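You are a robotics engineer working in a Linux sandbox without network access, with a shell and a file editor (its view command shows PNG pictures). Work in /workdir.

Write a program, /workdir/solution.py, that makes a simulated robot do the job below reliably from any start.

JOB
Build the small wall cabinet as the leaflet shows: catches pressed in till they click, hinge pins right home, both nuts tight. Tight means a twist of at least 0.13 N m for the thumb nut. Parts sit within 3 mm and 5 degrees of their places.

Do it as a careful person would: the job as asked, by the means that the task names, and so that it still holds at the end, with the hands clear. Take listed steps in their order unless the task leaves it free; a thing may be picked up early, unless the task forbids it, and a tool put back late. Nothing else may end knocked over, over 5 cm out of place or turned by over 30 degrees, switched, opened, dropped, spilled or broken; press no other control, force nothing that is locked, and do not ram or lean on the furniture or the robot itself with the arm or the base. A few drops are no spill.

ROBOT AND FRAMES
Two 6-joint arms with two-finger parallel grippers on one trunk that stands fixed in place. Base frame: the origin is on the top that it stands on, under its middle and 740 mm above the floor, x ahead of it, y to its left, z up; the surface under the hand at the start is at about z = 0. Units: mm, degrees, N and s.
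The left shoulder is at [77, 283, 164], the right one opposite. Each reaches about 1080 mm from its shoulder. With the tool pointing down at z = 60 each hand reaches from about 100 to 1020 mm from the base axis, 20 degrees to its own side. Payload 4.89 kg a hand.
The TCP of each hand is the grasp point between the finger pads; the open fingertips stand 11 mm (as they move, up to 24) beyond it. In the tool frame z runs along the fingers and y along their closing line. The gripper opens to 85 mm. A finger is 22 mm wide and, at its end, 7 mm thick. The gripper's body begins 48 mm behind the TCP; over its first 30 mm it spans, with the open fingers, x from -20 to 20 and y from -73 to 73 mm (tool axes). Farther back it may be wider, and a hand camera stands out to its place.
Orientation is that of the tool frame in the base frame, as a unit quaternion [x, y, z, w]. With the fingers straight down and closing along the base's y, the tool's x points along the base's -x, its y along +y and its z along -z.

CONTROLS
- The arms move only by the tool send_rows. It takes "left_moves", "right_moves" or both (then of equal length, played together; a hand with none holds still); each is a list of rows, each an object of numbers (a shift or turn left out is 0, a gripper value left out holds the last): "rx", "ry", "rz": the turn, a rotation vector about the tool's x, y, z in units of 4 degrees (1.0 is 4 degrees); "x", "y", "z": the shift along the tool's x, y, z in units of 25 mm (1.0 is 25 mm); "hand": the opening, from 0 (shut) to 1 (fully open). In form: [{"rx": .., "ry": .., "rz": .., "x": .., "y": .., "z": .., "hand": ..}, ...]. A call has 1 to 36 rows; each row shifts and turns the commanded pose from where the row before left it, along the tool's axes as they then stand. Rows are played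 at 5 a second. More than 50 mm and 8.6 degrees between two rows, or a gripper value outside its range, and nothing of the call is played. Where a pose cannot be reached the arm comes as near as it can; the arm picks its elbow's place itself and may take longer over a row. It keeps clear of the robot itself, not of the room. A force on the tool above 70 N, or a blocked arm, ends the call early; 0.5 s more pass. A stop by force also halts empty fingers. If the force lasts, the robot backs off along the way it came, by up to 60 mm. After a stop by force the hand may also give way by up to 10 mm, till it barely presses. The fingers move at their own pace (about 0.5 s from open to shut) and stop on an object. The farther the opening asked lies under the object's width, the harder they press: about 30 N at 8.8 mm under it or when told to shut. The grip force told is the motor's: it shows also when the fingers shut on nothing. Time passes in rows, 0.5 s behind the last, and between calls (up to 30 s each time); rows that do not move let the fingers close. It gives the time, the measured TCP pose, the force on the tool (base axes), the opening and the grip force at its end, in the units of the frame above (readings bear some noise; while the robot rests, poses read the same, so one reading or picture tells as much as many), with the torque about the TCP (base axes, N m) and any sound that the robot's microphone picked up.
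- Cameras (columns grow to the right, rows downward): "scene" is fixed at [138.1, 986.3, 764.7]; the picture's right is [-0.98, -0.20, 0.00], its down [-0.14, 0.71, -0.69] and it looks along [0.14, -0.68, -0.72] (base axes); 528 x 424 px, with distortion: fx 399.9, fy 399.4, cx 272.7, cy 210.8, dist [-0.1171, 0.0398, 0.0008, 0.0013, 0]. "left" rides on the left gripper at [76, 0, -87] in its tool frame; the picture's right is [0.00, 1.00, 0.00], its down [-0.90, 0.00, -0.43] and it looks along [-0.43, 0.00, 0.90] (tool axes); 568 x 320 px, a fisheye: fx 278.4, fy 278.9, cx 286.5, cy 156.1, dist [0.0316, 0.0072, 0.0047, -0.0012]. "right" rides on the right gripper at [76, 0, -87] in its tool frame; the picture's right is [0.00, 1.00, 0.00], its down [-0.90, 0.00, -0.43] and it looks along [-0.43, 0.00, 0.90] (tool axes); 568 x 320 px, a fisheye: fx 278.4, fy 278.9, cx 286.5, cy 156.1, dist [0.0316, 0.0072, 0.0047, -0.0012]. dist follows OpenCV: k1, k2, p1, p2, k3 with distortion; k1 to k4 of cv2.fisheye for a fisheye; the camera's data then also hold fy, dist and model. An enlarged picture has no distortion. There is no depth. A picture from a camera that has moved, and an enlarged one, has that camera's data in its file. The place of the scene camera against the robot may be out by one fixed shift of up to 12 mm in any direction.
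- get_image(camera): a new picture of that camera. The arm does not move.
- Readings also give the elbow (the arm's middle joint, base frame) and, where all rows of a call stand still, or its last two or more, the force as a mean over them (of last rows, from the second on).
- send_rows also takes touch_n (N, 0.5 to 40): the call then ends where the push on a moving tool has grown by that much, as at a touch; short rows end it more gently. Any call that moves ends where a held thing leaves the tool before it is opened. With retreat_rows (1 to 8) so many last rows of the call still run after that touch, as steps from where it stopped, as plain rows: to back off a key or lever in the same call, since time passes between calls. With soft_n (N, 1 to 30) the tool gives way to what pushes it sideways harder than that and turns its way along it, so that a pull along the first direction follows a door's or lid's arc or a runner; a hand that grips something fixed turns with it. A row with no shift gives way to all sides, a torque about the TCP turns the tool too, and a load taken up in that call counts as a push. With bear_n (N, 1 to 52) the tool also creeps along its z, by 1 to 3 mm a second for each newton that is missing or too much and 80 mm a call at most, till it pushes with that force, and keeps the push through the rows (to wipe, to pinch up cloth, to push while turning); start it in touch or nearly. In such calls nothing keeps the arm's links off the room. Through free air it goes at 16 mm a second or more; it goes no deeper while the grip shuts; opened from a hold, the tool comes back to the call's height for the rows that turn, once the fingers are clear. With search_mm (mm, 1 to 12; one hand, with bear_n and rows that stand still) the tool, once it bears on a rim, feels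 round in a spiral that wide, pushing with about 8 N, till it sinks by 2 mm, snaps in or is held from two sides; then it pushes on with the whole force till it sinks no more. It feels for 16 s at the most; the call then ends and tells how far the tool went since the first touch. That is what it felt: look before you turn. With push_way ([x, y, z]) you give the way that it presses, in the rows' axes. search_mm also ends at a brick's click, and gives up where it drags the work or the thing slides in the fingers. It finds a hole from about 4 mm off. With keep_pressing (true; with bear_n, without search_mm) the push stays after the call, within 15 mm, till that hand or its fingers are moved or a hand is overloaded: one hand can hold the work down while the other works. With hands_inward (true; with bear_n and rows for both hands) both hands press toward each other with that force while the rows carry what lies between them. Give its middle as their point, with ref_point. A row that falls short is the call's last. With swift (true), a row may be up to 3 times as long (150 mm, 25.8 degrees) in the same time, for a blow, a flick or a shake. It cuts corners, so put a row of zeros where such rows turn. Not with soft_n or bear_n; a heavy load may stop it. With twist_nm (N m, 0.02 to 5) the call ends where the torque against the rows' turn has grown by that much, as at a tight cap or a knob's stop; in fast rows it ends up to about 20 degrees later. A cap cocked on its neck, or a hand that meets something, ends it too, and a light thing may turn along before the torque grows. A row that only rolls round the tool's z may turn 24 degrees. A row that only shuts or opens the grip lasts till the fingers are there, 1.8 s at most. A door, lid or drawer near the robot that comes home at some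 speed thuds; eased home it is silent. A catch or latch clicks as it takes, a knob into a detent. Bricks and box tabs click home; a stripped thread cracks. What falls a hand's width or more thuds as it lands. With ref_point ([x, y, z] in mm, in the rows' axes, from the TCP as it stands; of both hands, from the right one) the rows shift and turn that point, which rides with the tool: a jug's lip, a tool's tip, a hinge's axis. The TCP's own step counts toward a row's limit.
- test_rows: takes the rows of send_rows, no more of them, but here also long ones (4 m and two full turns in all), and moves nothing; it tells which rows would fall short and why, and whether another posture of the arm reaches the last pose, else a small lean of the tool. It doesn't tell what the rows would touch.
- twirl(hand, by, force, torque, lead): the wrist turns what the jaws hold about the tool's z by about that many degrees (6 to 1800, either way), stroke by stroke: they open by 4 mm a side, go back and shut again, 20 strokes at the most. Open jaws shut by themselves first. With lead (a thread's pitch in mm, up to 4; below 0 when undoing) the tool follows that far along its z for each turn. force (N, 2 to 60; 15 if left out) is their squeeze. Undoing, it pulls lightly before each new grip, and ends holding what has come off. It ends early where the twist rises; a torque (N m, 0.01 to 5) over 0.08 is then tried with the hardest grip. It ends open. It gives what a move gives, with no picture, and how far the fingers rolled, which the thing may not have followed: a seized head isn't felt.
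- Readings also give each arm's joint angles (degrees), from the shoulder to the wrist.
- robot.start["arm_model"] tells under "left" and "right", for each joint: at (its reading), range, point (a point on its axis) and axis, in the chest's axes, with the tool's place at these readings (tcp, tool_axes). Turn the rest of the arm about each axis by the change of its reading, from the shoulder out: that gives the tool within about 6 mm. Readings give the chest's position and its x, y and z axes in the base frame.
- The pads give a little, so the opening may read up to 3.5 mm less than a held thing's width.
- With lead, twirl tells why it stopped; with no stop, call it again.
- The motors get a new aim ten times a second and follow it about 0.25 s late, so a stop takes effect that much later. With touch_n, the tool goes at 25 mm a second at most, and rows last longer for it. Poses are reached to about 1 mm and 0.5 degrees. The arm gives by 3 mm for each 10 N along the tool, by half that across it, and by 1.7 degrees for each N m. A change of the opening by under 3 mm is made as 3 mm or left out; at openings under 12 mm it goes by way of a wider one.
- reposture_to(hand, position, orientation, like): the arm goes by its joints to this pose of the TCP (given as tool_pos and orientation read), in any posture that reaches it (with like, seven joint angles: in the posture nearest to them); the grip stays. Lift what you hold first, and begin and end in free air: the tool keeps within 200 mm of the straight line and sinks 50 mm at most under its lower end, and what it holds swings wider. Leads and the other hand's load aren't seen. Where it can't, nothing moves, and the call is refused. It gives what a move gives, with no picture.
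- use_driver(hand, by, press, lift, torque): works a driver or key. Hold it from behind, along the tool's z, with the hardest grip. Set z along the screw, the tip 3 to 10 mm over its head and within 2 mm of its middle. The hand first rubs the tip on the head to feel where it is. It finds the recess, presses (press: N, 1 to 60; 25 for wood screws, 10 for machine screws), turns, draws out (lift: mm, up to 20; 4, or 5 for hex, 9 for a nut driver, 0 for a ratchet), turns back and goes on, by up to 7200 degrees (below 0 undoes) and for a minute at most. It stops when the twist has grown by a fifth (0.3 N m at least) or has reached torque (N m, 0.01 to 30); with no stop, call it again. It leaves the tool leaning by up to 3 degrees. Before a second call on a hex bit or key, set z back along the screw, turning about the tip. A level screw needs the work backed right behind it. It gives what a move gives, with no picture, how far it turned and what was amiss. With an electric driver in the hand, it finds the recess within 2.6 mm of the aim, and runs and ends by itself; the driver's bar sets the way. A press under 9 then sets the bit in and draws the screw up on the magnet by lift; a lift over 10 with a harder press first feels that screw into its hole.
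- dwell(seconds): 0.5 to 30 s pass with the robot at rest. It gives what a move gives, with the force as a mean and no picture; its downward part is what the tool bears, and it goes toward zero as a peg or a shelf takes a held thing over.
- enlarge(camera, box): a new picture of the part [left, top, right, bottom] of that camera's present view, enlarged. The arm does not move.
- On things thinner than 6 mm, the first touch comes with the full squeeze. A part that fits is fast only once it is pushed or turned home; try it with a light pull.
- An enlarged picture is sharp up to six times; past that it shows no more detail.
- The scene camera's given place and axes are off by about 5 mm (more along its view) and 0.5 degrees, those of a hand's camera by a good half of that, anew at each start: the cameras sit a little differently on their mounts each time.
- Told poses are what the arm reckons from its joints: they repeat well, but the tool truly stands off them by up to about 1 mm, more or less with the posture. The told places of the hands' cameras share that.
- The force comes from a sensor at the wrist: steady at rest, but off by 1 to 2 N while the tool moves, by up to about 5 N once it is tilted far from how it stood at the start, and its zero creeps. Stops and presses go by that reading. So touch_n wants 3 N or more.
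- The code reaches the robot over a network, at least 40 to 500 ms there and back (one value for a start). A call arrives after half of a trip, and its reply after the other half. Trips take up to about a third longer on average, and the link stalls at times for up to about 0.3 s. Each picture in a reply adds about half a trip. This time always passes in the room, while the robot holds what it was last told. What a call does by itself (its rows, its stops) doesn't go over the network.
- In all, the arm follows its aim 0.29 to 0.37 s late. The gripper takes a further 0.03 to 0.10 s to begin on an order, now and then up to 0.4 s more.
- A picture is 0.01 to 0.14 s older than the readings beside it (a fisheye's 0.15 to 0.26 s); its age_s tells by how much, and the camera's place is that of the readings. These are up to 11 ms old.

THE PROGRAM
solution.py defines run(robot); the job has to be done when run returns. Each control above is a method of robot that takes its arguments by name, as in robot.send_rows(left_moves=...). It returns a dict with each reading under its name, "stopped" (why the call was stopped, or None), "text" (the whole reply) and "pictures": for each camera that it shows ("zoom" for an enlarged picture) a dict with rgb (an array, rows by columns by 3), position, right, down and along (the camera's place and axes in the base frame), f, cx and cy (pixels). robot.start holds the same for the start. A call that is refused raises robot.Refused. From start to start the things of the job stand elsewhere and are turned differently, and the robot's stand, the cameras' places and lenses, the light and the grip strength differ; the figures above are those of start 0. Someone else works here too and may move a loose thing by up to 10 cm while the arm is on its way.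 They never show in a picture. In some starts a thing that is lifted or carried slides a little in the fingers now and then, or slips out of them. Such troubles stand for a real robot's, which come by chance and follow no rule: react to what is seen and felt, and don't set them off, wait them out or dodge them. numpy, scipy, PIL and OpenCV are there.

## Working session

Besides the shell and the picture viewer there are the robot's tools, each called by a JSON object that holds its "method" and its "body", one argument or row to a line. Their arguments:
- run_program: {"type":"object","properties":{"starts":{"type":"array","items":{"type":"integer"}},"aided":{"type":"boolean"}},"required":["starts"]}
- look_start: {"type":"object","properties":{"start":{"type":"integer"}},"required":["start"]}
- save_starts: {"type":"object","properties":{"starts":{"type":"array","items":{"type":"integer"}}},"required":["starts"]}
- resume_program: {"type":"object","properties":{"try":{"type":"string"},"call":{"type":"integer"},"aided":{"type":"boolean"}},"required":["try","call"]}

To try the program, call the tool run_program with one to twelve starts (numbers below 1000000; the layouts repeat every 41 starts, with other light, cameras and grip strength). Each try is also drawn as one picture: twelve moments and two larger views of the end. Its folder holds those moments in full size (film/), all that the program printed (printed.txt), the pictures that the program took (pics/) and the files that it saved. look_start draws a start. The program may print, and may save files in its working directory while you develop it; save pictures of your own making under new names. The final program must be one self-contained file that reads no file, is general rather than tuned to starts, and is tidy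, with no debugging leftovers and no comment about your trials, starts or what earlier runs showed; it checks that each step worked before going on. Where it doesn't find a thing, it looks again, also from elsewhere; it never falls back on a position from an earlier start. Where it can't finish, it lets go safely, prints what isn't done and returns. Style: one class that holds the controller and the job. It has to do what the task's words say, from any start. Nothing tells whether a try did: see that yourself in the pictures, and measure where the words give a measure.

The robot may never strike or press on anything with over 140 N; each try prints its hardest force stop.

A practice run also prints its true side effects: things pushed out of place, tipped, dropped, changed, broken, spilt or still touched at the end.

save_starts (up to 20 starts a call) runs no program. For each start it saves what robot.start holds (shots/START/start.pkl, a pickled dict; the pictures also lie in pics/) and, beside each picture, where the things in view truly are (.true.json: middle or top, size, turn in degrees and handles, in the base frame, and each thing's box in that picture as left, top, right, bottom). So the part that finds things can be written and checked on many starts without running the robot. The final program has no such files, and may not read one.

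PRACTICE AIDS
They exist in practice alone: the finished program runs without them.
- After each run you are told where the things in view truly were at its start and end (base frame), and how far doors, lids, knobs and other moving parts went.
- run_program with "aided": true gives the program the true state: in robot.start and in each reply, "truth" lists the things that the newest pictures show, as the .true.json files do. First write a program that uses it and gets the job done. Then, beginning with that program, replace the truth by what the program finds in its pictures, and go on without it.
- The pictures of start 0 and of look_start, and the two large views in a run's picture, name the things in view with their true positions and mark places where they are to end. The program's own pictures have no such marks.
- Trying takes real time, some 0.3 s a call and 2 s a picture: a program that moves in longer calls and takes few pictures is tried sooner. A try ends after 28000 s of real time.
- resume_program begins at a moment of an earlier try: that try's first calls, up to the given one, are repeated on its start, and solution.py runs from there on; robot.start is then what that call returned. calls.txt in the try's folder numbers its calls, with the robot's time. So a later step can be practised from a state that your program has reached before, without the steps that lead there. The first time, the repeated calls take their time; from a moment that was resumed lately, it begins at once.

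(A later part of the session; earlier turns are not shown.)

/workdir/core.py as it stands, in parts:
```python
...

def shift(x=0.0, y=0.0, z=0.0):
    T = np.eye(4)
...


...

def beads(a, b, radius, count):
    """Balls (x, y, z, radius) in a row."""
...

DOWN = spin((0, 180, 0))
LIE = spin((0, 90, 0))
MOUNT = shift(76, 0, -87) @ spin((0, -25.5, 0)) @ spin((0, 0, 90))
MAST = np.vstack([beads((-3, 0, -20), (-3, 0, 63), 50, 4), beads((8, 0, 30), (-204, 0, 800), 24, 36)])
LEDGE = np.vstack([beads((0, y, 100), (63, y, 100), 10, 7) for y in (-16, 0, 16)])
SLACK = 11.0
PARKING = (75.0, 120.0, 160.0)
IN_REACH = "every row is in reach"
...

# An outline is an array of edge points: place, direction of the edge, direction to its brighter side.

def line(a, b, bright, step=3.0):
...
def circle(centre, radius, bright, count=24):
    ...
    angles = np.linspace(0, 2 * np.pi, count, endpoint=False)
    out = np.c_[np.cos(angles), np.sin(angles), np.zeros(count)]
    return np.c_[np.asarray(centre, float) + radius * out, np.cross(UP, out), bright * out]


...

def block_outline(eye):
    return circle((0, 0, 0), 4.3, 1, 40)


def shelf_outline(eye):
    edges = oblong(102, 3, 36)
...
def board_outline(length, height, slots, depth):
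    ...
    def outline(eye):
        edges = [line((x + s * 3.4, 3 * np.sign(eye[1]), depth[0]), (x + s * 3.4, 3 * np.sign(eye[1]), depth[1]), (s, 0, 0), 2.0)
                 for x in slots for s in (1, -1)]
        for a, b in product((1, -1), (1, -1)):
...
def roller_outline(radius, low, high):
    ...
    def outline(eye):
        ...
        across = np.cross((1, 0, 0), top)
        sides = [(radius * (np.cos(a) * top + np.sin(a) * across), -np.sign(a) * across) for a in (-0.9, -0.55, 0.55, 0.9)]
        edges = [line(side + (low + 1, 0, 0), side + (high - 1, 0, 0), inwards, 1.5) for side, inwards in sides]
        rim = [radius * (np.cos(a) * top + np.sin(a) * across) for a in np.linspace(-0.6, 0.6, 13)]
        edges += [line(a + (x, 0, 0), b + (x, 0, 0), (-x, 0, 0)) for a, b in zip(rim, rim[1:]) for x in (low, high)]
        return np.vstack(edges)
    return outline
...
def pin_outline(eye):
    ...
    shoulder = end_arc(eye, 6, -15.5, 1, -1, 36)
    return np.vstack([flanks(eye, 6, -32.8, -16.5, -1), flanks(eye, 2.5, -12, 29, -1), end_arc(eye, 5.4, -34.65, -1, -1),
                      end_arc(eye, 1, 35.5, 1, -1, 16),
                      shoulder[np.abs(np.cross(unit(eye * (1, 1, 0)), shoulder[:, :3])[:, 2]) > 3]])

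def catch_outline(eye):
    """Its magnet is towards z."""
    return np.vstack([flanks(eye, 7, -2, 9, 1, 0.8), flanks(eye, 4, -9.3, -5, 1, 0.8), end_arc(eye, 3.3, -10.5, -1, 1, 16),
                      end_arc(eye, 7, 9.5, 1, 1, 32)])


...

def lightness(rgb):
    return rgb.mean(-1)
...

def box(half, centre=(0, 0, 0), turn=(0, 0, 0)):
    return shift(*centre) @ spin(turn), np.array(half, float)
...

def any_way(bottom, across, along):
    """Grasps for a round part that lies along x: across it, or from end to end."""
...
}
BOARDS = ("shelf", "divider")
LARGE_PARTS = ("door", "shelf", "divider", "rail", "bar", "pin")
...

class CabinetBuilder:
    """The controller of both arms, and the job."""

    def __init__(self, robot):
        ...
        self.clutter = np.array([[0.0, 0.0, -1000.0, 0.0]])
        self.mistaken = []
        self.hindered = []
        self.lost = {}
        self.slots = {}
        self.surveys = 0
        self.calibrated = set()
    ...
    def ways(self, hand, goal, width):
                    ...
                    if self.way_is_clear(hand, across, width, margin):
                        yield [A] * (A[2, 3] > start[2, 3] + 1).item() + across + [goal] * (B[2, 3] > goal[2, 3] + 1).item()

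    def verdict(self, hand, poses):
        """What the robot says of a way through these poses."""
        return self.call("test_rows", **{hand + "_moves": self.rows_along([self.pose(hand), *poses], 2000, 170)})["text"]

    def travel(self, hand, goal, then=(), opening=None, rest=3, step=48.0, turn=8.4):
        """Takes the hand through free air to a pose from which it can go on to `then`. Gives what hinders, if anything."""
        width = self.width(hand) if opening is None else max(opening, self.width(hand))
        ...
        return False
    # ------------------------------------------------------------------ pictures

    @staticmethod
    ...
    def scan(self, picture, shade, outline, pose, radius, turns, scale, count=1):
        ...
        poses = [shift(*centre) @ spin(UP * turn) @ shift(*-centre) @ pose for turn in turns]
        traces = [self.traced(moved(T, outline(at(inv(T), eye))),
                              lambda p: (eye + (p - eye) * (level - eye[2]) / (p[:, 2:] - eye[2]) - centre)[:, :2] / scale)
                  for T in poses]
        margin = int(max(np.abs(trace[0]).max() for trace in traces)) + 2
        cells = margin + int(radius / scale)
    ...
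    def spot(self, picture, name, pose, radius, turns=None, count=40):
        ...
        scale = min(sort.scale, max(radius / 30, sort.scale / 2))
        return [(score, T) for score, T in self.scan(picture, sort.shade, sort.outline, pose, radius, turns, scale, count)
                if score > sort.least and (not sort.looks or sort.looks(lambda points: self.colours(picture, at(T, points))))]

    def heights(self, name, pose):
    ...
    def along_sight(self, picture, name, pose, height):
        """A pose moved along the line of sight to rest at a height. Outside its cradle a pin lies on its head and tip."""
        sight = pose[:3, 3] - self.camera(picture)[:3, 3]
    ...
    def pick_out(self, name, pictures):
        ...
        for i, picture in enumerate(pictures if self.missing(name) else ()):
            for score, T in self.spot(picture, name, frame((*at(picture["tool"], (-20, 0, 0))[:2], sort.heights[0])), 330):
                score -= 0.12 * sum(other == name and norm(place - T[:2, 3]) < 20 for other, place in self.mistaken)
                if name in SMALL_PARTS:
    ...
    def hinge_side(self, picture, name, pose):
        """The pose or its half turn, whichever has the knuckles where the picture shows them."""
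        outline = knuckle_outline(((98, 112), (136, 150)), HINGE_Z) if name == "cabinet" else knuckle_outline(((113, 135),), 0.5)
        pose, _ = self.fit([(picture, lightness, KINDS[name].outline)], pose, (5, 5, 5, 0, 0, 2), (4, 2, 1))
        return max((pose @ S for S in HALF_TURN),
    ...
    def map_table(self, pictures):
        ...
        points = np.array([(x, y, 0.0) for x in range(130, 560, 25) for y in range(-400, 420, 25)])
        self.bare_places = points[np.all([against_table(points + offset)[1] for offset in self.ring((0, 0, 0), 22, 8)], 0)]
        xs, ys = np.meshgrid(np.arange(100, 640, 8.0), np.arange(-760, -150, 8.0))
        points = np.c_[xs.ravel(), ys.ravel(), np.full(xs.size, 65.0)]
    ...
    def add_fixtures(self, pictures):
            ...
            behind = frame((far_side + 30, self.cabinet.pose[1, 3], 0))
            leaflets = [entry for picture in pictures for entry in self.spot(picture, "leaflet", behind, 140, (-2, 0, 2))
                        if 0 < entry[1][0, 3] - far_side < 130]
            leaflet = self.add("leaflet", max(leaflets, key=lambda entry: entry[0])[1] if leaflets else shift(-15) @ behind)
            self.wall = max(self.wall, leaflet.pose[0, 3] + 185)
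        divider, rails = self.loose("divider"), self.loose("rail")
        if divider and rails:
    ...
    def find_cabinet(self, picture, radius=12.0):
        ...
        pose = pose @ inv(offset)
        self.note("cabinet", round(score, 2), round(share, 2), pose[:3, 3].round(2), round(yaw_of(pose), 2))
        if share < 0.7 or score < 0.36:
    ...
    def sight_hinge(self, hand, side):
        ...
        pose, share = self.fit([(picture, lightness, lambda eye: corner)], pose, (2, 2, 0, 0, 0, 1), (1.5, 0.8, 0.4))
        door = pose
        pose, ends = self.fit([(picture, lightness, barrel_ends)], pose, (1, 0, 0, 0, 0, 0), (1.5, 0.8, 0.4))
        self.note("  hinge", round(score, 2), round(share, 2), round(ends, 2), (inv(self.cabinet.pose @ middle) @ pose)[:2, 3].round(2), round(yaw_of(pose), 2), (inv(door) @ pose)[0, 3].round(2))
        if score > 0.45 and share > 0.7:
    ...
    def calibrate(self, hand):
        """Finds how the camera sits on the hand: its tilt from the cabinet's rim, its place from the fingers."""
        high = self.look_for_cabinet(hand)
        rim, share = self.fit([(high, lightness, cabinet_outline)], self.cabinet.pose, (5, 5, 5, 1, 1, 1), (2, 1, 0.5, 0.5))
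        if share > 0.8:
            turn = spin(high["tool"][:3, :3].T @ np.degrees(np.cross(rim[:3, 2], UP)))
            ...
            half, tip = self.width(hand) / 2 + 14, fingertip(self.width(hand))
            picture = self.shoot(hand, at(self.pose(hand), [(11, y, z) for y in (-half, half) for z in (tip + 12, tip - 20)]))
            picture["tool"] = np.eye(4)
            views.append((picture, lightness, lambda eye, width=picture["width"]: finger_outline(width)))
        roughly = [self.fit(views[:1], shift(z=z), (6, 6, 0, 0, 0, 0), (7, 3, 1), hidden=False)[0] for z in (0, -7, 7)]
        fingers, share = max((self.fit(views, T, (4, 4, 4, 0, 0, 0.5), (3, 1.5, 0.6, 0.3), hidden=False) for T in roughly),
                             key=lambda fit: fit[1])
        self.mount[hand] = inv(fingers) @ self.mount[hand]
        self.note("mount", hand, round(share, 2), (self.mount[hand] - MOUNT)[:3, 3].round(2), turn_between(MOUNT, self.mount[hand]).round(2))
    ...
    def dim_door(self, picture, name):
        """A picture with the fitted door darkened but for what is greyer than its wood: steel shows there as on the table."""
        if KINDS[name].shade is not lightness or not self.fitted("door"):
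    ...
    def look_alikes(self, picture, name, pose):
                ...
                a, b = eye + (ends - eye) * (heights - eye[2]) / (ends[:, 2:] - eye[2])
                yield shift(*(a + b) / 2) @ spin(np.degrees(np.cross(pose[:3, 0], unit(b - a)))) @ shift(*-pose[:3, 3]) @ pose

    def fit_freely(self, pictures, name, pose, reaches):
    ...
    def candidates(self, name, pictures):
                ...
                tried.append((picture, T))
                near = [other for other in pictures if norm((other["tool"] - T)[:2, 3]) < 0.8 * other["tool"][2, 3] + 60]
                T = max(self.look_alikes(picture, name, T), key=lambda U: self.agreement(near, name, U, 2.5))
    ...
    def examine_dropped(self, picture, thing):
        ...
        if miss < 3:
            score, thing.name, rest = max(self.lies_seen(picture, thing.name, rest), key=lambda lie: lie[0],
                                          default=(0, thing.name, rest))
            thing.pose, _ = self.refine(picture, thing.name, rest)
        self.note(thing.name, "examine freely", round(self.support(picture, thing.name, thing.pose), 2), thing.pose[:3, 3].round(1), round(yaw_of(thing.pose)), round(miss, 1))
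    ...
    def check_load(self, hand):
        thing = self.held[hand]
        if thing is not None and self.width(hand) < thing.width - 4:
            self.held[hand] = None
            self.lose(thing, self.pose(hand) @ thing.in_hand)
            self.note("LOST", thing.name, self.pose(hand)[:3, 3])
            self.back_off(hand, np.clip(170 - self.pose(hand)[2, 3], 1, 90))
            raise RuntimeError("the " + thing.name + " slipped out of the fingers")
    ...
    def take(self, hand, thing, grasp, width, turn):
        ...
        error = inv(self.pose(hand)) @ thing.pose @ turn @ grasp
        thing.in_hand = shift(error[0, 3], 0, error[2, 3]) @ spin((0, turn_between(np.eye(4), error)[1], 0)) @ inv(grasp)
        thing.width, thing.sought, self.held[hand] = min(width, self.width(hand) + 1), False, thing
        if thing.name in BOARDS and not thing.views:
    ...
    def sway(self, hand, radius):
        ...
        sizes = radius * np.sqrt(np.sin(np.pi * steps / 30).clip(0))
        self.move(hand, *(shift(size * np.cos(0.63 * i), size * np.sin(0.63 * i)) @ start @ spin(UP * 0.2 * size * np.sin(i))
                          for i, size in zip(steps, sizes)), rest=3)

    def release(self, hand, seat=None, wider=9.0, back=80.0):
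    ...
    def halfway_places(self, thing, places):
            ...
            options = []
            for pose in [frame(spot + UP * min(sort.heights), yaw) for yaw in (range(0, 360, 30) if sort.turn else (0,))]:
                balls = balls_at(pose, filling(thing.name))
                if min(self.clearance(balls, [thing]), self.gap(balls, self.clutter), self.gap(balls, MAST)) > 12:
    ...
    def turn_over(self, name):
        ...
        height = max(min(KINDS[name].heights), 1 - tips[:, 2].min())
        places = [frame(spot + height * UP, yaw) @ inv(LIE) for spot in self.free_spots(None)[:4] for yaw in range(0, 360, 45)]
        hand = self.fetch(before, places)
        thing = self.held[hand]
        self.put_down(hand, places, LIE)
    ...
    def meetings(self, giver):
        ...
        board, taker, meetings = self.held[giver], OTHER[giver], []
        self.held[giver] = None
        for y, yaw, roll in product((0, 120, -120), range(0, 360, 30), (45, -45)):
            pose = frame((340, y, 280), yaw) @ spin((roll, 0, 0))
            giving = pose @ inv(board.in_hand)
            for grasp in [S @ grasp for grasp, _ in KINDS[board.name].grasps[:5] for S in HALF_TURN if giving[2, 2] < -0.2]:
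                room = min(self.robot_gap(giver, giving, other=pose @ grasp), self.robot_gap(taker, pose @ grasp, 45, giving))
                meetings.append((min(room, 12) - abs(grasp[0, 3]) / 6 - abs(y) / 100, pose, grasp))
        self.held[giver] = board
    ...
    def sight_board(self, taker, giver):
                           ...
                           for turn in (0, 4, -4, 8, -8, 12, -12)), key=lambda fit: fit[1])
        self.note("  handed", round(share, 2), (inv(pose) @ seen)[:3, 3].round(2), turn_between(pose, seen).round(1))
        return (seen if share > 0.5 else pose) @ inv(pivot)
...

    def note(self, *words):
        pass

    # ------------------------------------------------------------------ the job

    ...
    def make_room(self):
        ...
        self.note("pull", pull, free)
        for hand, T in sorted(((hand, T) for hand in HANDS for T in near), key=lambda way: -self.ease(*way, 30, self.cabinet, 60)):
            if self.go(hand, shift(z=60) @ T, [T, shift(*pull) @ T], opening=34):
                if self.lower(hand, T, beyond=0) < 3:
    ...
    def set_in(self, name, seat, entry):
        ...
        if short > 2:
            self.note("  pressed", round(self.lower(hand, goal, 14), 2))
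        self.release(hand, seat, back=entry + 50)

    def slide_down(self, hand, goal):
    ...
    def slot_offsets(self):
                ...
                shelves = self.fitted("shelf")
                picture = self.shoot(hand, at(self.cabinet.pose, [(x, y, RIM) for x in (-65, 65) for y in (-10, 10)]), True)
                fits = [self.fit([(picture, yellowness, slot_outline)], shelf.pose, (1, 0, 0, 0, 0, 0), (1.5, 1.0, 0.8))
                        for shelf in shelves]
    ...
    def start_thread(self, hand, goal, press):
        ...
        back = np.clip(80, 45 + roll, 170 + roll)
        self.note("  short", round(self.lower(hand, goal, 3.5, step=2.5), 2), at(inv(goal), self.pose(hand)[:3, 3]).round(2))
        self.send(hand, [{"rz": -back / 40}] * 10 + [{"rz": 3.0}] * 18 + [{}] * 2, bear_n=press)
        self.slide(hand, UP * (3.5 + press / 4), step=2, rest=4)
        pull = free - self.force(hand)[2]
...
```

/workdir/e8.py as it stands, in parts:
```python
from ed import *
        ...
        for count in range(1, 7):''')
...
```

```bash
cd /workdir && grep -h " mount " runs/03[1-6]*/log.txt | awk '{print $4}' | sort -n | awk '{a[NR]=$1} END{print NR, a[1],a[2],a[3],a[int(NR/2)]}'; cat > e.py <<'E'
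from ed import *
import re
sub('15_shapes.py',
'''def block_outline(eye):
    return circle((0, 0, 0), 4.3, 1, 40)


''','',
'''        edges = [line((x + s * 3.4, 3 * np.sign(eye[1]), depth[0]), (x + s * 3.4, 3 * np.sign(eye[1]), depth[1]), (s, 0, 0), 2.0)
''','''        face = 3 * np.sign(eye[1])
        edges = [line((x + s * 3.4, face, depth[0]), (x + s * 3.4, face, depth[1]), (s, 0, 0), 2.0)
''',
'''        sides = [(radius * (np.cos(a) * top + np.sin(a) * across), -np.sign(a) * across) for a in (-0.9, -0.55, 0.55, 0.9)]
        edges = [line(side + (low + 1, 0, 0), side + (high - 1, 0, 0), inwards, 1.5) for side, inwards in sides]
        rim = [radius * (np.cos(a) * top + np.sin(a) * across) for a in np.linspace(-0.6, 0.6, 13)]
        edges += [line(a + (x, 0, 0), b + (x, 0, 0), (-x, 0, 0)) for a, b in zip(rim, rim[1:]) for x in (low, high)]
''','''
        def skin(x, angle):
            return (x, 0, 0) + radius * (np.cos(angle) * top + np.sin(angle) * across)

        edges = [line(skin(low + 1, a), skin(high - 1, a), -np.sign(a) * across, 1.5) for a in (-0.9, -0.55, 0.55, 0.9)]
        edges += [line(skin(x, a), skin(x, a + 0.1), (-x, 0, 0)) for a in np.arange(-6, 6) / 10 for x in (low, high)]
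''',
'''    return np.vstack([flanks(eye, 6, -32.8, -16.5, -1), flanks(eye, 2.5, -12, 29, -1), end_arc(eye, 5.4, -34.65, -1, -1),
                      end_arc(eye, 1, 35.5, 1, -1, 16),
''','''    return np.vstack([flanks(eye, 6, -32.8, -16.5, -1), flanks(eye, 2.5, -12, 29, -1),
                      end_arc(eye, 5.4, -34.65, -1, -1), end_arc(eye, 1, 35.5, 1, -1, 16),
''',
'''    return np.vstack([flanks(eye, 7, -2, 9, 1, 0.8), flanks(eye, 4, -9.3, -5, 1, 0.8), end_arc(eye, 3.3, -10.5, -1, 1, 16),
                      end_arc(eye, 7, 9.5, 1, 1, 32)])
''','''    return np.vstack([flanks(eye, 7, -2, 9, 1, 0.8), flanks(eye, 4, -9.3, -5, 1, 0.8),
                      end_arc(eye, 3.3, -10.5, -1, 1, 16), end_arc(eye, 7, 9.5, 1, 1, 32)])
''',
'''def lightness(rgb):''','''# ---------------------------------------------------------------------- shades and colours

def lightness(rgb):''',
'''# An outline is an array of edge points: place, direction of the edge, direction to its brighter side.
''','''# ---------------------------------------------------------------------- outlines
# An outline is an array of edge points: place, direction of the edge, direction to its brighter side.
# Each is given in the thing's own frame, for an eye at a place in that frame.
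''',
'''def box(half, centre''','''# ---------------------------------------------------------------------- the kinds of things

def box(half, centre''')
block('15_shapes.py','def any_way(bottom','BOARDS = (','''def any_way(bottom, widths):
    """Grasps for a round part on its side, for each yaw of the fingers and the width that it has that way."""
    return [grasp for yaw, width, x in widths for grasp in turned(
        [from_above(bottom + 1.2, width)] + leaning(bottom, width), [spin(UP * yaw) @ S for S in HALF_TURN], x)]


def kind(outline, shade, heights, boxes, turn=180, step=2.5, scale=2.0, least=0.6, looks=None, count=1, pitch=0.0,
         grasps=(), makeshift=(), alike=(np.eye(4),), rolls=(np.eye(4),), fine=None, gripped=None, before=None,
         slants=(0,)):
    """A kind of thing, or one lie of a part.

    outline, shade, looks: its edges, the shade that shows them, and a check of its colours.
    fine, gripped: the edges that measure it from close by, and in the fingers.
    heights, pitch, slants: at what heights it rests, and how it may be tilted.
    turn, step, scale, least: over what turns and how finely it is sought, and the least score that counts.
    grasps, makeshift: grasps that can fit it, and those that only serve to move it.
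    alike, rolls: turns that leave it the same, about its z and about its length.
    before: the lie from which it is turned into this one.
    """
    return SimpleNamespace(**locals())


HALF_TURN = [spin(UP * yaw) for yaw in (0, 180)]
ROUND = [spin(UP * yaw) for yaw in range(0, 360, 15)]
ROLLS = [spin((roll, 0, 0)) for roll in (0, 18, -18, 33, -33)]


def fallen_board(length, height, slots, depth, count):
    return kind(board_outline(length, height, slots, depth), yellowness, (20.0,), [box((length, 3, height))],
                scale=3.0, least=0.45, count=count, alike=HALF_TURN,
                slants=[s * slant for slant in (22, 38, 54, 72, 90, 105) for s in (1, -1)],
                grasps=[from_above(height - deep, 6.0, x) for deep in (20, 9) for x in (0, 35, -35, 75, -75)])


KINDS = {
    "cabinet": kind(
        cabinet_outline, lightness, (0.0,),
        [box((150, 110, 3), (0, 0, 3))] + [box((11, 10, 6), (x, y, BLOCK_TOP - 6)) for x, y in BLOCKS]
        + [part for s in (1, -1) for part in (box((6, 110, RIM / 2), (s * 144, 0, RIM / 2)),
                                              box((150, 6, RIM / 2), (0, s * 104, RIM / 2)),
                                              box((26, 6.5, 6.5), (s * 124, HINGE_Y, HINGE_Z)))],
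        step=2.0, scale=3.0, least=0.58),
    "door": kind(
        door_outline, lightness, (30.0,),
        [box((150, 110, 3), (0, 0, 3))] + [box((3, 3, 18), (x, y, 30)) for x, y in STUDS]
        + [part for s in (1, -1) for part in (box((150, 20, 6), (0, s * 90, 6)), box((20, 70, 6), (s * 130, 0, 6)),
                                              box((11, 6.5, 6.5), (s * 124, HINGE_Y, 0.5)))],
        scale=3.5, least=0.55, fine=face_outline,
        grasps=[grasp for x, y in STUDS for grasp in turned(
            [from_above(14.0, 6.0)], [frame((x, y, 0), np.degrees(np.arctan2(-x, y))) @ S for S in HALF_TURN])]),
    "leaflet": kind(
        leaflet_outline, lightness, (0.0,),
        [box((15, 212, 150), (81, 0, 127), (0, 27, 0)), box((60, 212, 60), (130, 0, 60))],
        turn=0, scale=3.5, least=0.35),
    "rack": kind(
        None, None, (0.0,),
        [box((80, 123, 3), (0, 0, 3)), box((5, 123, 11), (62, 0, 11)), box((5, 123, 11), (-62, 0, 11))]),
    "strip": kind(
        None, None, (0.0,),
        [box((200, 20, 5), (0, 0, 5))] + [box(half, (s * x, 0, 10 + half[2])) for s in (1, -1)
                                          for x, half in ((55, (3, 3, 6)), (143, (3, 8, 7)), (189, (4, 9, 4)))]),
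    "shelf": kind(
        shelf_outline, lightness, (42.0,), [box((102, 3, 36))],
        count=2, grasps=[from_above(14.0, 6.0)], alike=HALF_TURN, before="fallen shelf"),
    "fallen shelf": fallen_board(102, 36, (0,), (-5, 35), 2),
    "divider": kind(
        divider_outline, lightness, (35.0,), [box((142, 3, 29))],
        step=2.0, grasps=[from_above(7.0, 6.0)], alike=HALF_TURN, before="fallen divider"),
    "fallen divider": fallen_board(142, 29, GROOVES, (-28, 0), 1),
    "rail": kind(
        lying(rail_outline), redness, (22.0, 4.0), [box((102.5, 4, 4))], step=3.0, count=3, alike=HALF_TURN,
        grasps=[from_above(tips, 8.0, x) for x in (0, 30, -30) for tips in (-6.5, -3.0)],
        makeshift=[grasp for x in (0, 40, -40, 90, -90) for grasp in turned([from_above(-3.0, 8.0)], ROLLS, x)]),
    "bar": kind(
        bar_outline, lightness, (4.0, 22.0), [box((80, 8, 4))],
        step=3.0, least=0.68, pitch=3.0, gripped=bar_outline, alike=HALF_TURN,
        grasps=[from_above(-2.8, 16.0, x) for x in (0, 25, -25, 68, -68)],
        makeshift=[grasp for x in (0, 68, -68) for grasp in leaning(-4, 16.0, x)]),
    "pin": kind(
        lying(pin_outline), goldness, (24.0, 4.8), [box((9.6, 6, 6), (-25.1, 0, 0)), box((25, 2.5, 2.5), (10, 0, 0))],
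        turn=360, step=7.5, scale=1.5, looks=is_gold, count=2, rolls=ROLLS,
        grasps=turned([from_above(-4.0, 12.0)], HALF_TURN[1:], -29.0),
        makeshift=turned([from_above(-5.0, 12.0)] + leaning(-6, 12.0), HALF_TURN, -25.5)
        + turned([from_above(-3.0, 5.0)], [R @ S for R in ROLLS for S in HALF_TURN], -1.0)
        + turned([from_above(-3.0, 70.0)], [R @ spin(UP * yaw) for R in ROLLS for yaw in (90, -90)], 0.4)),
    "lying catch": kind(
        lying(catch_outline), greenness, (7.0,), [box((10.5, 7, 7))],
        turn=360, step=20.0, scale=1.2, least=0.5, looks=is_black, count=2, before="upturned catch",
        grasps=leaning(-7, 14.0, 3.5, (50,)),
        makeshift=any_way(-7, ((0, 14, 3.5), (90, 21, 0), (25, 19, 3.5), (-25, 19, 3.5), (70, 23, 0), (110, 23, 0)))),
    "upturned catch": kind(
        upturned_catch_outline, greenness, (10.5,), [box((7, 7, 10.5))],
        turn=0, scale=1.0, least=0.5, looks=is_black_on_top, count=2, alike=ROUND,
        grasps=leaning(-10.5, 14.0, 1.4, (50,)), makeshift=[from_above(-8.0, 14.0)] + leaning(-10.5, 14.0)),
    "standing catch": kind(
        magnet_outline, lightness, (12.5, 10.5), [box((7, 7, 10.5))],
        turn=0, scale=1.0, least=0.78, looks=is_magnet, count=2, alike=ROUND, gripped=gripped_catch,
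        grasps=[from_above(-0.5, 14.0, -3.0)], makeshift=leaning(-5, 14.0), before="lying catch"),
    "spacer": kind(
        spacer_outline, lightness, (10.0, 20.0), [box((7, 7, 10))],
        turn=0, scale=1.0, least=0.68, count=2, alike=ROUND, gripped=gripped_spacer, before="lying spacer",
        grasps=[from_above(-4.0, 14.0)], makeshift=sidelong(-9, 14.0)),
    "lying spacer": kind(
        roller_outline(7, -10, 10), lightness, (7.0, 17.0), [box((10, 7, 7))],
        step=12.0, scale=1.0, count=2, alike=HALF_TURN,
        grasps=leaning(-7, 14.0, 3.5, (50,)), makeshift=any_way(-7, ((0, 14, 0), (90, 20, 0)))),
    "nut": kind(
        nut_outline, lightness, (8.5, 18.5), [box((9, 9, 8.5))],
        turn=0, scale=1.0, least=0.68, looks=is_domed, count=2, alike=ROUND, gripped=gripped_nut, before="lying nut",
        grasps=[from_above(-5.0, 20.0)], makeshift=sidelong(-8.5, 20.0)),
    "lying nut": kind(
        roller_outline(9.8, -8.5, 7.5), lightness, (9.7, 19.7), [box((8.5, 9.7, 9.7))],
        turn=360, step=12.0, scale=1.0, count=2, before="upturned nut",
        grasps=leaning(-9.7, 20.0, 4.1, (50,)), makeshift=any_way(-9.7, ((0, 20, 0), (90, 17, 0)))),
    "upturned nut": kind(
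        upturned_nut_outline, lightness, (8.5, 18.5), [box((9, 9, 8.5))],
        turn=0, scale=1.0, least=0.68, count=2, alike=ROUND,
        grasps=leaning(-8.5, 20.0, 2.9, (50,)), makeshift=[from_above(-5.0, 20.0)] + leaning(-8.5, 20.0)),
}
''')
sub('10_head.py','''def shift(x=0.0''','''# ---------------------------------------------------------------------- poses

def shift(x=0.0''',
'''DOWN = spin((0, 180, 0))
LIE = spin((0, 90, 0))
MOUNT = shift(76, 0, -87) @ spin((0, -25.5, 0)) @ spin((0, 0, 90))
MAST =''','''DOWN = spin((0, 180, 0))
LIE = spin((0, 90, 0))
# A hand's camera in its tool frame.
MOUNT = shift(76, 0, -87) @ spin((0, -25.5, 0)) @ spin((0, 0, 90))
# The robot's mast between the arms, and the ledge on its foot that hides what lies under it.
MAST =''','''SLACK = 11.0
''','''# How much wider than a part the fingers open to take it.
SLACK = 11.0
''')
sub('20_motion.py','''
class CabinetBuilder:''','''

class CabinetBuilder:''',
'''                        yield [A] * (A[2, 3] > start[2, 3] + 1).item() + across + [goal] * (B[2, 3] > goal[2, 3] + 1).item()
''','''                        up, down = int(A[2, 3] > start[2, 3] + 1), int(B[2, 3] > goal[2, 3] + 1)
                        yield [A] * up + across + [goal] * down
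''',
'''        return self.call("test_rows", **{hand + "_moves": self.rows_along([self.pose(hand), *poses], 2000, 170)})["text"]
''','''        rows = self.rows_along([self.pose(hand), *poses], 2000, 170)
        return self.call("test_rows", **{hand + "_moves": rows})["text"]
''',
'''Takes the hand through free air to a pose from which it can go on to `then`. Gives what hinders, if anything.''','''Goes through free air to a pose from which the hand can go on to `then`. Gives what hinders, if anything.''',
'''        self.mistaken = []
        self.hindered = []
        self.lost = {}
        self.slots = {}
''','''        self.mistaken = []    # where things seemed to be, but were not
        self.hindered = []    # poses in which a hand could not work
        self.lost = {}        # where parts were last known to be
        self.slots = {}       # where the boards stood in their rack
''')
sub('30_vision.py','''    # ------------------------------------------------------------------ pictures''','''
    # ------------------------------------------------------------------ pictures''','''np.zeros(count)]

''','''np.zeros(count)]
''')
sub('35_fit.py','''        traces = [self.traced(moved(T, outline(at(inv(T), eye))),
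                              lambda p: (eye + (p - eye) * (level - eye[2]) / (p[:, 2:] - eye[2]) - centre)[:, :2] / scale)
                  for T in poses]
''','''
        def on_map(points):
            return (eye + (points - eye) * (level - eye[2]) / (points[:, 2:] - eye[2]) - centre)[:, :2] / scale

        traces = [self.traced(placed_at(T, outline)(eye), on_map) for T in poses]
''')
sub('40_find.py',
'''        return [(score, T) for score, T in self.scan(picture, sort.shade, sort.outline, pose, radius, turns, scale, count)
                if score > sort.least and (not sort.looks or sort.looks(lambda points: self.colours(picture, at(T, points))))]
''','''        found = self.scan(picture, sort.shade, sort.outline, pose, radius, turns, scale, count)
        return [(score, T) for score, T in found if score > sort.least
                and (not sort.looks or sort.looks(lambda points: self.colours(picture, at(T, points))))]
''',
'''A pose moved along the line of sight to rest at a height. Outside its cradle a pin lies on its head and tip.''','''A pose moved along the line of sight to rest at a height. Out of its cradle a pin lies aslant.''',
'''            for score, T in self.spot(picture, name, frame((*at(picture["tool"], (-20, 0, 0))[:2], sort.heights[0])), 330):
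''','''            middle = frame((*at(picture["tool"], (-20, 0, 0))[:2], sort.heights[0]))
            for score, T in self.spot(picture, name, middle, 330):
''',
'''        outline = knuckle_outline(((98, 112), (136, 150)), HINGE_Z) if name == "cabinet" else knuckle_outline(((113, 135),), 0.5)
''','''        outline = knuckle_outline(*(([(98, 112), (136, 150)], HINGE_Z) if name == "cabinet" else ([(113, 135)], 0.5)))
''',
'''        self.bare_places = points[np.all([against_table(points + offset)[1] for offset in self.ring((0, 0, 0), 22, 8)], 0)]
''','''        around = self.ring((0, 0, 0), 22, 8)
        self.bare_places = points[np.all([against_table(points + offset)[1] for offset in around], 0)]
''',
'''            leaflets = [entry for picture in pictures for entry in self.spot(picture, "leaflet", behind, 140, (-2, 0, 2))
                        if 0 < entry[1][0, 3] - far_side < 130]
            leaflet = self.add("leaflet", max(leaflets, key=lambda entry: entry[0])[1] if leaflets else shift(-15) @ behind)
            self.wall = max(self.wall, leaflet.pose[0, 3] + 185)
''','''            found = [entry for picture in pictures for entry in self.spot(picture, "leaflet", behind, 140, (-2, 0, 2))
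                     if 0 < entry[1][0, 3] - far_side < 130]
            _, pose = max(found, key=score_of, default=(0, shift(-15) @ behind))
            self.wall = max(self.wall, self.add("leaflet", pose).pose[0, 3] + 185)
''',
'''        door = pose
        pose, ends = self.fit(''','''        pose, _ = self.fit(''',
'''round(share, 2), round(ends, 2), (inv''','''round(share, 2), (inv''',
''', round(yaw_of(pose), 2), (inv(door) @ pose)[0, 3].round(2))''',''', round(yaw_of(pose), 2))''',
'''        high = self.look_for_cabinet(hand)
        rim, share = self.fit([(high, lightness, cabinet_outline)], self.cabinet.pose, (5, 5, 5, 1, 1, 1), (2, 1, 0.5, 0.5))
''','''        self.mount[hand] = MOUNT
        high = self.look_for_cabinet(hand)
        rim, share = self.fit([(high, lightness, cabinet_outline)], self.cabinet.pose, (5, 5, 5, 1, 1, 1),
                              (2, 1, 0.5, 0.5))
''',
'''            picture = self.shoot(hand, at(self.pose(hand), [(11, y, z) for y in (-half, half) for z in (tip + 12, tip - 20)]))
''','''            tips = [(11, y, z) for y in (-half, half) for z in (tip + 12, tip - 20)]
            picture = self.shoot(hand, at(self.pose(hand), tips))
''',
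'''        fingers, share = max((self.fit(views, T, (4, 4, 4, 0, 0, 0.5), (3, 1.5, 0.6, 0.3), hidden=False) for T in roughly),
                             key=lambda fit: fit[1])
''','''        fits = [self.fit(views, T, (4, 4, 4, 0, 0, 0.5), (3, 1.5, 0.6, 0.3), hidden=False) for T in roughly]
        fingers, share = max(fits, key=share_of)
        if share < 0.35:
            raise RuntimeError("the " + hand + " camera does not show its fingers")
''')
sub('45_drop.py','''A picture with the fitted door darkened but for what is greyer than its wood: steel shows there as on the table.''','''A picture with the fitted door darkened, but for what is greyer than its wood, so that steel stands out.''',
'''                yield shift(*(a + b) / 2) @ spin(np.degrees(np.cross(pose[:3, 0], unit(b - a)))) @ shift(*-pose[:3, 3]) @ pose
''','''                turn = spin(np.degrees(np.cross(pose[:3, 0], unit(b - a))))
                yield shift(*(a + b) / 2) @ turn @ shift(*-pose[:3, 3]) @ pose
''',
'''near = [other for other in pictures if norm((other["tool"] - T)[:2, 3]) < 0.8 * other["tool"][2, 3] + 60]''','''near = [view for view in pictures if norm((view["tool"] - T)[:2, 3]) < 0.8 * view["tool"][2, 3] + 60]''',
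'''            score, thing.name, rest = max(self.lies_seen(picture, thing.name, rest), key=lambda lie: lie[0],
                                          default=(0, thing.name, rest))
''','''            lies = self.lies_seen(picture, thing.name, rest)
            score, thing.name, rest = max(lies, key=score_of, default=(0, thing.name, rest))
''')
sub('50_handle.py',
'''        thing.in_hand = shift(error[0, 3], 0, error[2, 3]) @ spin((0, turn_between(np.eye(4), error)[1], 0)) @ inv(grasp)
''','''        swivel = spin((0, turn_between(np.eye(4), error)[1], 0))
        thing.in_hand = shift(error[0, 3], 0, error[2, 3]) @ swivel @ inv(grasp)
''',
'''        self.move(hand, *(shift(size * np.cos(0.63 * i), size * np.sin(0.63 * i)) @ start @ spin(UP * 0.2 * size * np.sin(i))
                          for i, size in zip(steps, sizes)), rest=3)
''','''        poses = [shift(size * np.cos(0.63 * i), size * np.sin(0.63 * i)) @ start @ spin(UP * 0.2 * size * np.sin(i))
                 for i, size in zip(steps, sizes)]
        self.move(hand, *poses, rest=3)
''',
'''        thing = self.held[hand]
        spots = [frame(spot + UP * min(KINDS[thing.name].heights), yaw) for spot in self.free_spots(thing)[:3]
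                 for yaw in range(0, 360, 45)]
        self.put_down(hand, spots if spots and is_small(thing.name) else [thing.pose @ S for S in KINDS[thing.name].alike])
''','''        thing = self.held[hand]
        sort = KINDS[thing.name]
        spots = [frame(spot + UP * min(sort.heights), yaw) for spot in self.free_spots(thing)[:3]
                 for yaw in range(0, 360, 45)]
        self.put_down(hand, spots if spots and is_small(thing.name) else [thing.pose @ S for S in sort.alike])
''',
'''            for pose in [frame(spot + UP * min(sort.heights), yaw) for yaw in (range(0, 360, 30) if sort.turn else (0,))]:
''','''            for yaw in range(0, 360, 30) if sort.turn else (0,):
                pose = frame(spot + UP * min(sort.heights), yaw)
''',
'''        places = [frame(spot + height * UP, yaw) @ inv(LIE) for spot in self.free_spots(None)[:4] for yaw in range(0, 360, 45)]
''','''        places = [frame(spot + height * UP, yaw) @ inv(LIE) for spot in self.free_spots(None)[:4]
                  for yaw in range(0, 360, 45)]
''',
'''        self.held[giver] = None
        for y, yaw, roll''','''        grasps = [S @ grasp for grasp, _ in KINDS[board.name].grasps[:5] for S in HALF_TURN]
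        self.held[giver] = None
        for y, yaw, roll''',
'''            for grasp in [S @ grasp for grasp, _ in KINDS[board.name].grasps[:5] for S in HALF_TURN if giving[2, 2] < -0.2]:
                room = min(self.robot_gap(giver, giving, other=pose @ grasp), self.robot_gap(taker, pose @ grasp, 45, giving))
''','''            for grasp in grasps if giving[2, 2] < -0.2 else ():
                taking = pose @ grasp
                room = min(self.robot_gap(giver, giving, other=taking), self.robot_gap(taker, taking, 45, giving))
''','''
    def note(self, *words):
        pass
''','')
sub('60_job.py',
'''            self.note("  pressed", round(self.lower(hand, goal, 14), 2))
''','''            self.lower(hand, goal, 14)
            self.note("  pressed", round(self.pose(hand)[2, 3] - goal[2, 3], 2))
''',
'''        self.note("  short", round(self.lower(hand, goal, 3.5, step=2.5), 2), at(inv(goal), self.pose(hand)[:3, 3]).round(2))
''','''        self.lower(hand, goal, 3.5, step=2.5)
        self.note("  short", at(inv(goal), self.pose(hand)[:3, 3]).round(2))
''',
'''        for hand, T in sorted(((hand, T) for hand in HANDS for T in near), key=lambda way: -self.ease(*way, 30, self.cabinet, 60)):
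''','''        for hand, T in sorted(product(HANDS, near), key=lambda way: -self.ease(*way, 30, self.cabinet, 60)):
''',
'''                picture = self.shoot(hand, at(self.cabinet.pose, [(x, y, RIM) for x in (-65, 65) for y in (-10, 10)]), True)
''','''                slots = at(self.cabinet.pose, [(x, y, RIM) for x in (-65, 65) for y in (-10, 10)])
                picture = self.shoot(hand, slots, True)
''')
sub('10_head.py','''def beads(a, b''','''def score_of(entry):
    return entry[0]


def share_of(fit):
    return fit[1]


def beads(a, b''')
import glob
for f in glob.glob('src/*.py'):
    s=open(f).read()
    s=re.sub(r'key=lambda (\w+): \1\[0\]\)',r'key=score_of)',s)
    s=re.sub(r'key=lambda (\w+): -\1\[0\]\)',r'key=score_of, reverse=True)',s)
    s=re.sub(r'key=lambda fit: fit\[1\]\)',r'key=share_of)',s)
    open(f,'w').write(s)
E
cp -r src src_bak_036 && PYTHONPATH=. python3 e.py && cat > build.sh <<'E'
#!/bin/bash
cd /workdir
if [ -n "$1" ]; then cat src/[1-8]*.py dev.py $1 > solution.py; else cat src/*.py | grep -v '^ *self\.note(' > solution.py; fi
(cat src/[1-8]*.py; echo; echo 'CabinetBuilder.note=lambda *a:None') > core.py
python3 -c "import ast;ast.parse(open('solution.py').read())"
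E
./build.sh; awk 'length>120{print NR": "length": "$0}' solution.py; grep -n "note" solution.py; wc solution.py
```

```text
108 0.53 0.55 0.59 0.88
  2286  14856 119241 solution.py
```

```bash
cd /workdir && ls && wc -l src/* solution.py && cat build.sh && cat mkexp.py
```

```text
ba.py
build.sh
caps.pkl
cases.pkl
closeups.pkl
core.py
dbg.py
dev.py
dev0.py
drops.py
dt.py
dt2.py
e.py
e1.py
e2.py
e3.py
e4.py
e5.py
e6.py
e7.py
e8.py
ed.py
exp.py
kall.sh
kall.txt
kplot.py
ksim.py
layouts.pkl
lg.sh
ls_shots.py
mkexp.py
mont.py
mounts.pkl
o1.txt
o2.txt
off.py
pb.py
pb2.py
pb3.py
pb4.py
pics
rec.pkl
rp.py
runs
shots
show.py
solution.py
src
src_bak_023
src_bak_028
src_bak_031
src_bak_032
src_bak_033
src_bak_034
src_bak_035
src_bak_036
start0
sv.py
t.py
t10.py
t11.py
t12.py
t13.py
t14.py
t15.py
t16.py
t17.py
t2.py
t3.py
t4.py
t5.py
t6.py
t7.py
t8.py
t9.py
tools.py
view
x_cab.py
x_cam.pkl
x_d2.py
x_d2_body.py
x_d3.py
x_d3_body.py
x_drop.py
x_ledge.py
x_plan.py
x_probe.py
x_s2.py
x_s3.py
x_skip.py
x_small.py
x_tool.pkl
z.py
   124 src/10_head.py
   471 src/15_shapes.py
   313 src/20_motion.py
    33 src/30_vision.py
   162 src/35_fit.py
   296 src/40_find.py
   144 src/45_drop.py
   443 src/50_handle.py
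   300 src/60_job.py
    31 src/70_run.py
     4 src/90_main.py
  2286 solution.py
  4607 total
#!/bin/bash
cd /workdir
if [ -n "$1" ]; then cat src/[1-8]*.py dev.py $1 > solution.py; else cat src/*.py | grep -v '^ *self\.note(' > solution.py; fi
(cat src/[1-8]*.py; echo; echo 'CabinetBuilder.note=lambda *a:None') > core.py
python3 -c "import ast;ast.parse(open('solution.py').read())"
"""mkexp.py LAST|- [state.pkl|-] [extra.py] : builds a dev solution.py that stops after step LAST, optionally resumed"""
import sys,pickle,base64,subprocess,zlib
a=sys.argv[1:]+['-']*3
t='\nDev.LAST=%r\n'%a[0]
if a[2]!='-': t+=open(a[2]).read()
if a[1]!='-':
    t+='BLOB=%r\ndef run(robot): play(Dev.resume(robot,BLOB))\n'%base64.b64encode(zlib.compress(open(a[1],'rb').read()))
    print('resume at call',pickle.load(open(a[1],'rb'))['ncall'])
else: t+='def run(robot): play(Dev(robot))\n'
open('exp.py','w').write(t); subprocess.run(['./build.sh','exp.py'])
```

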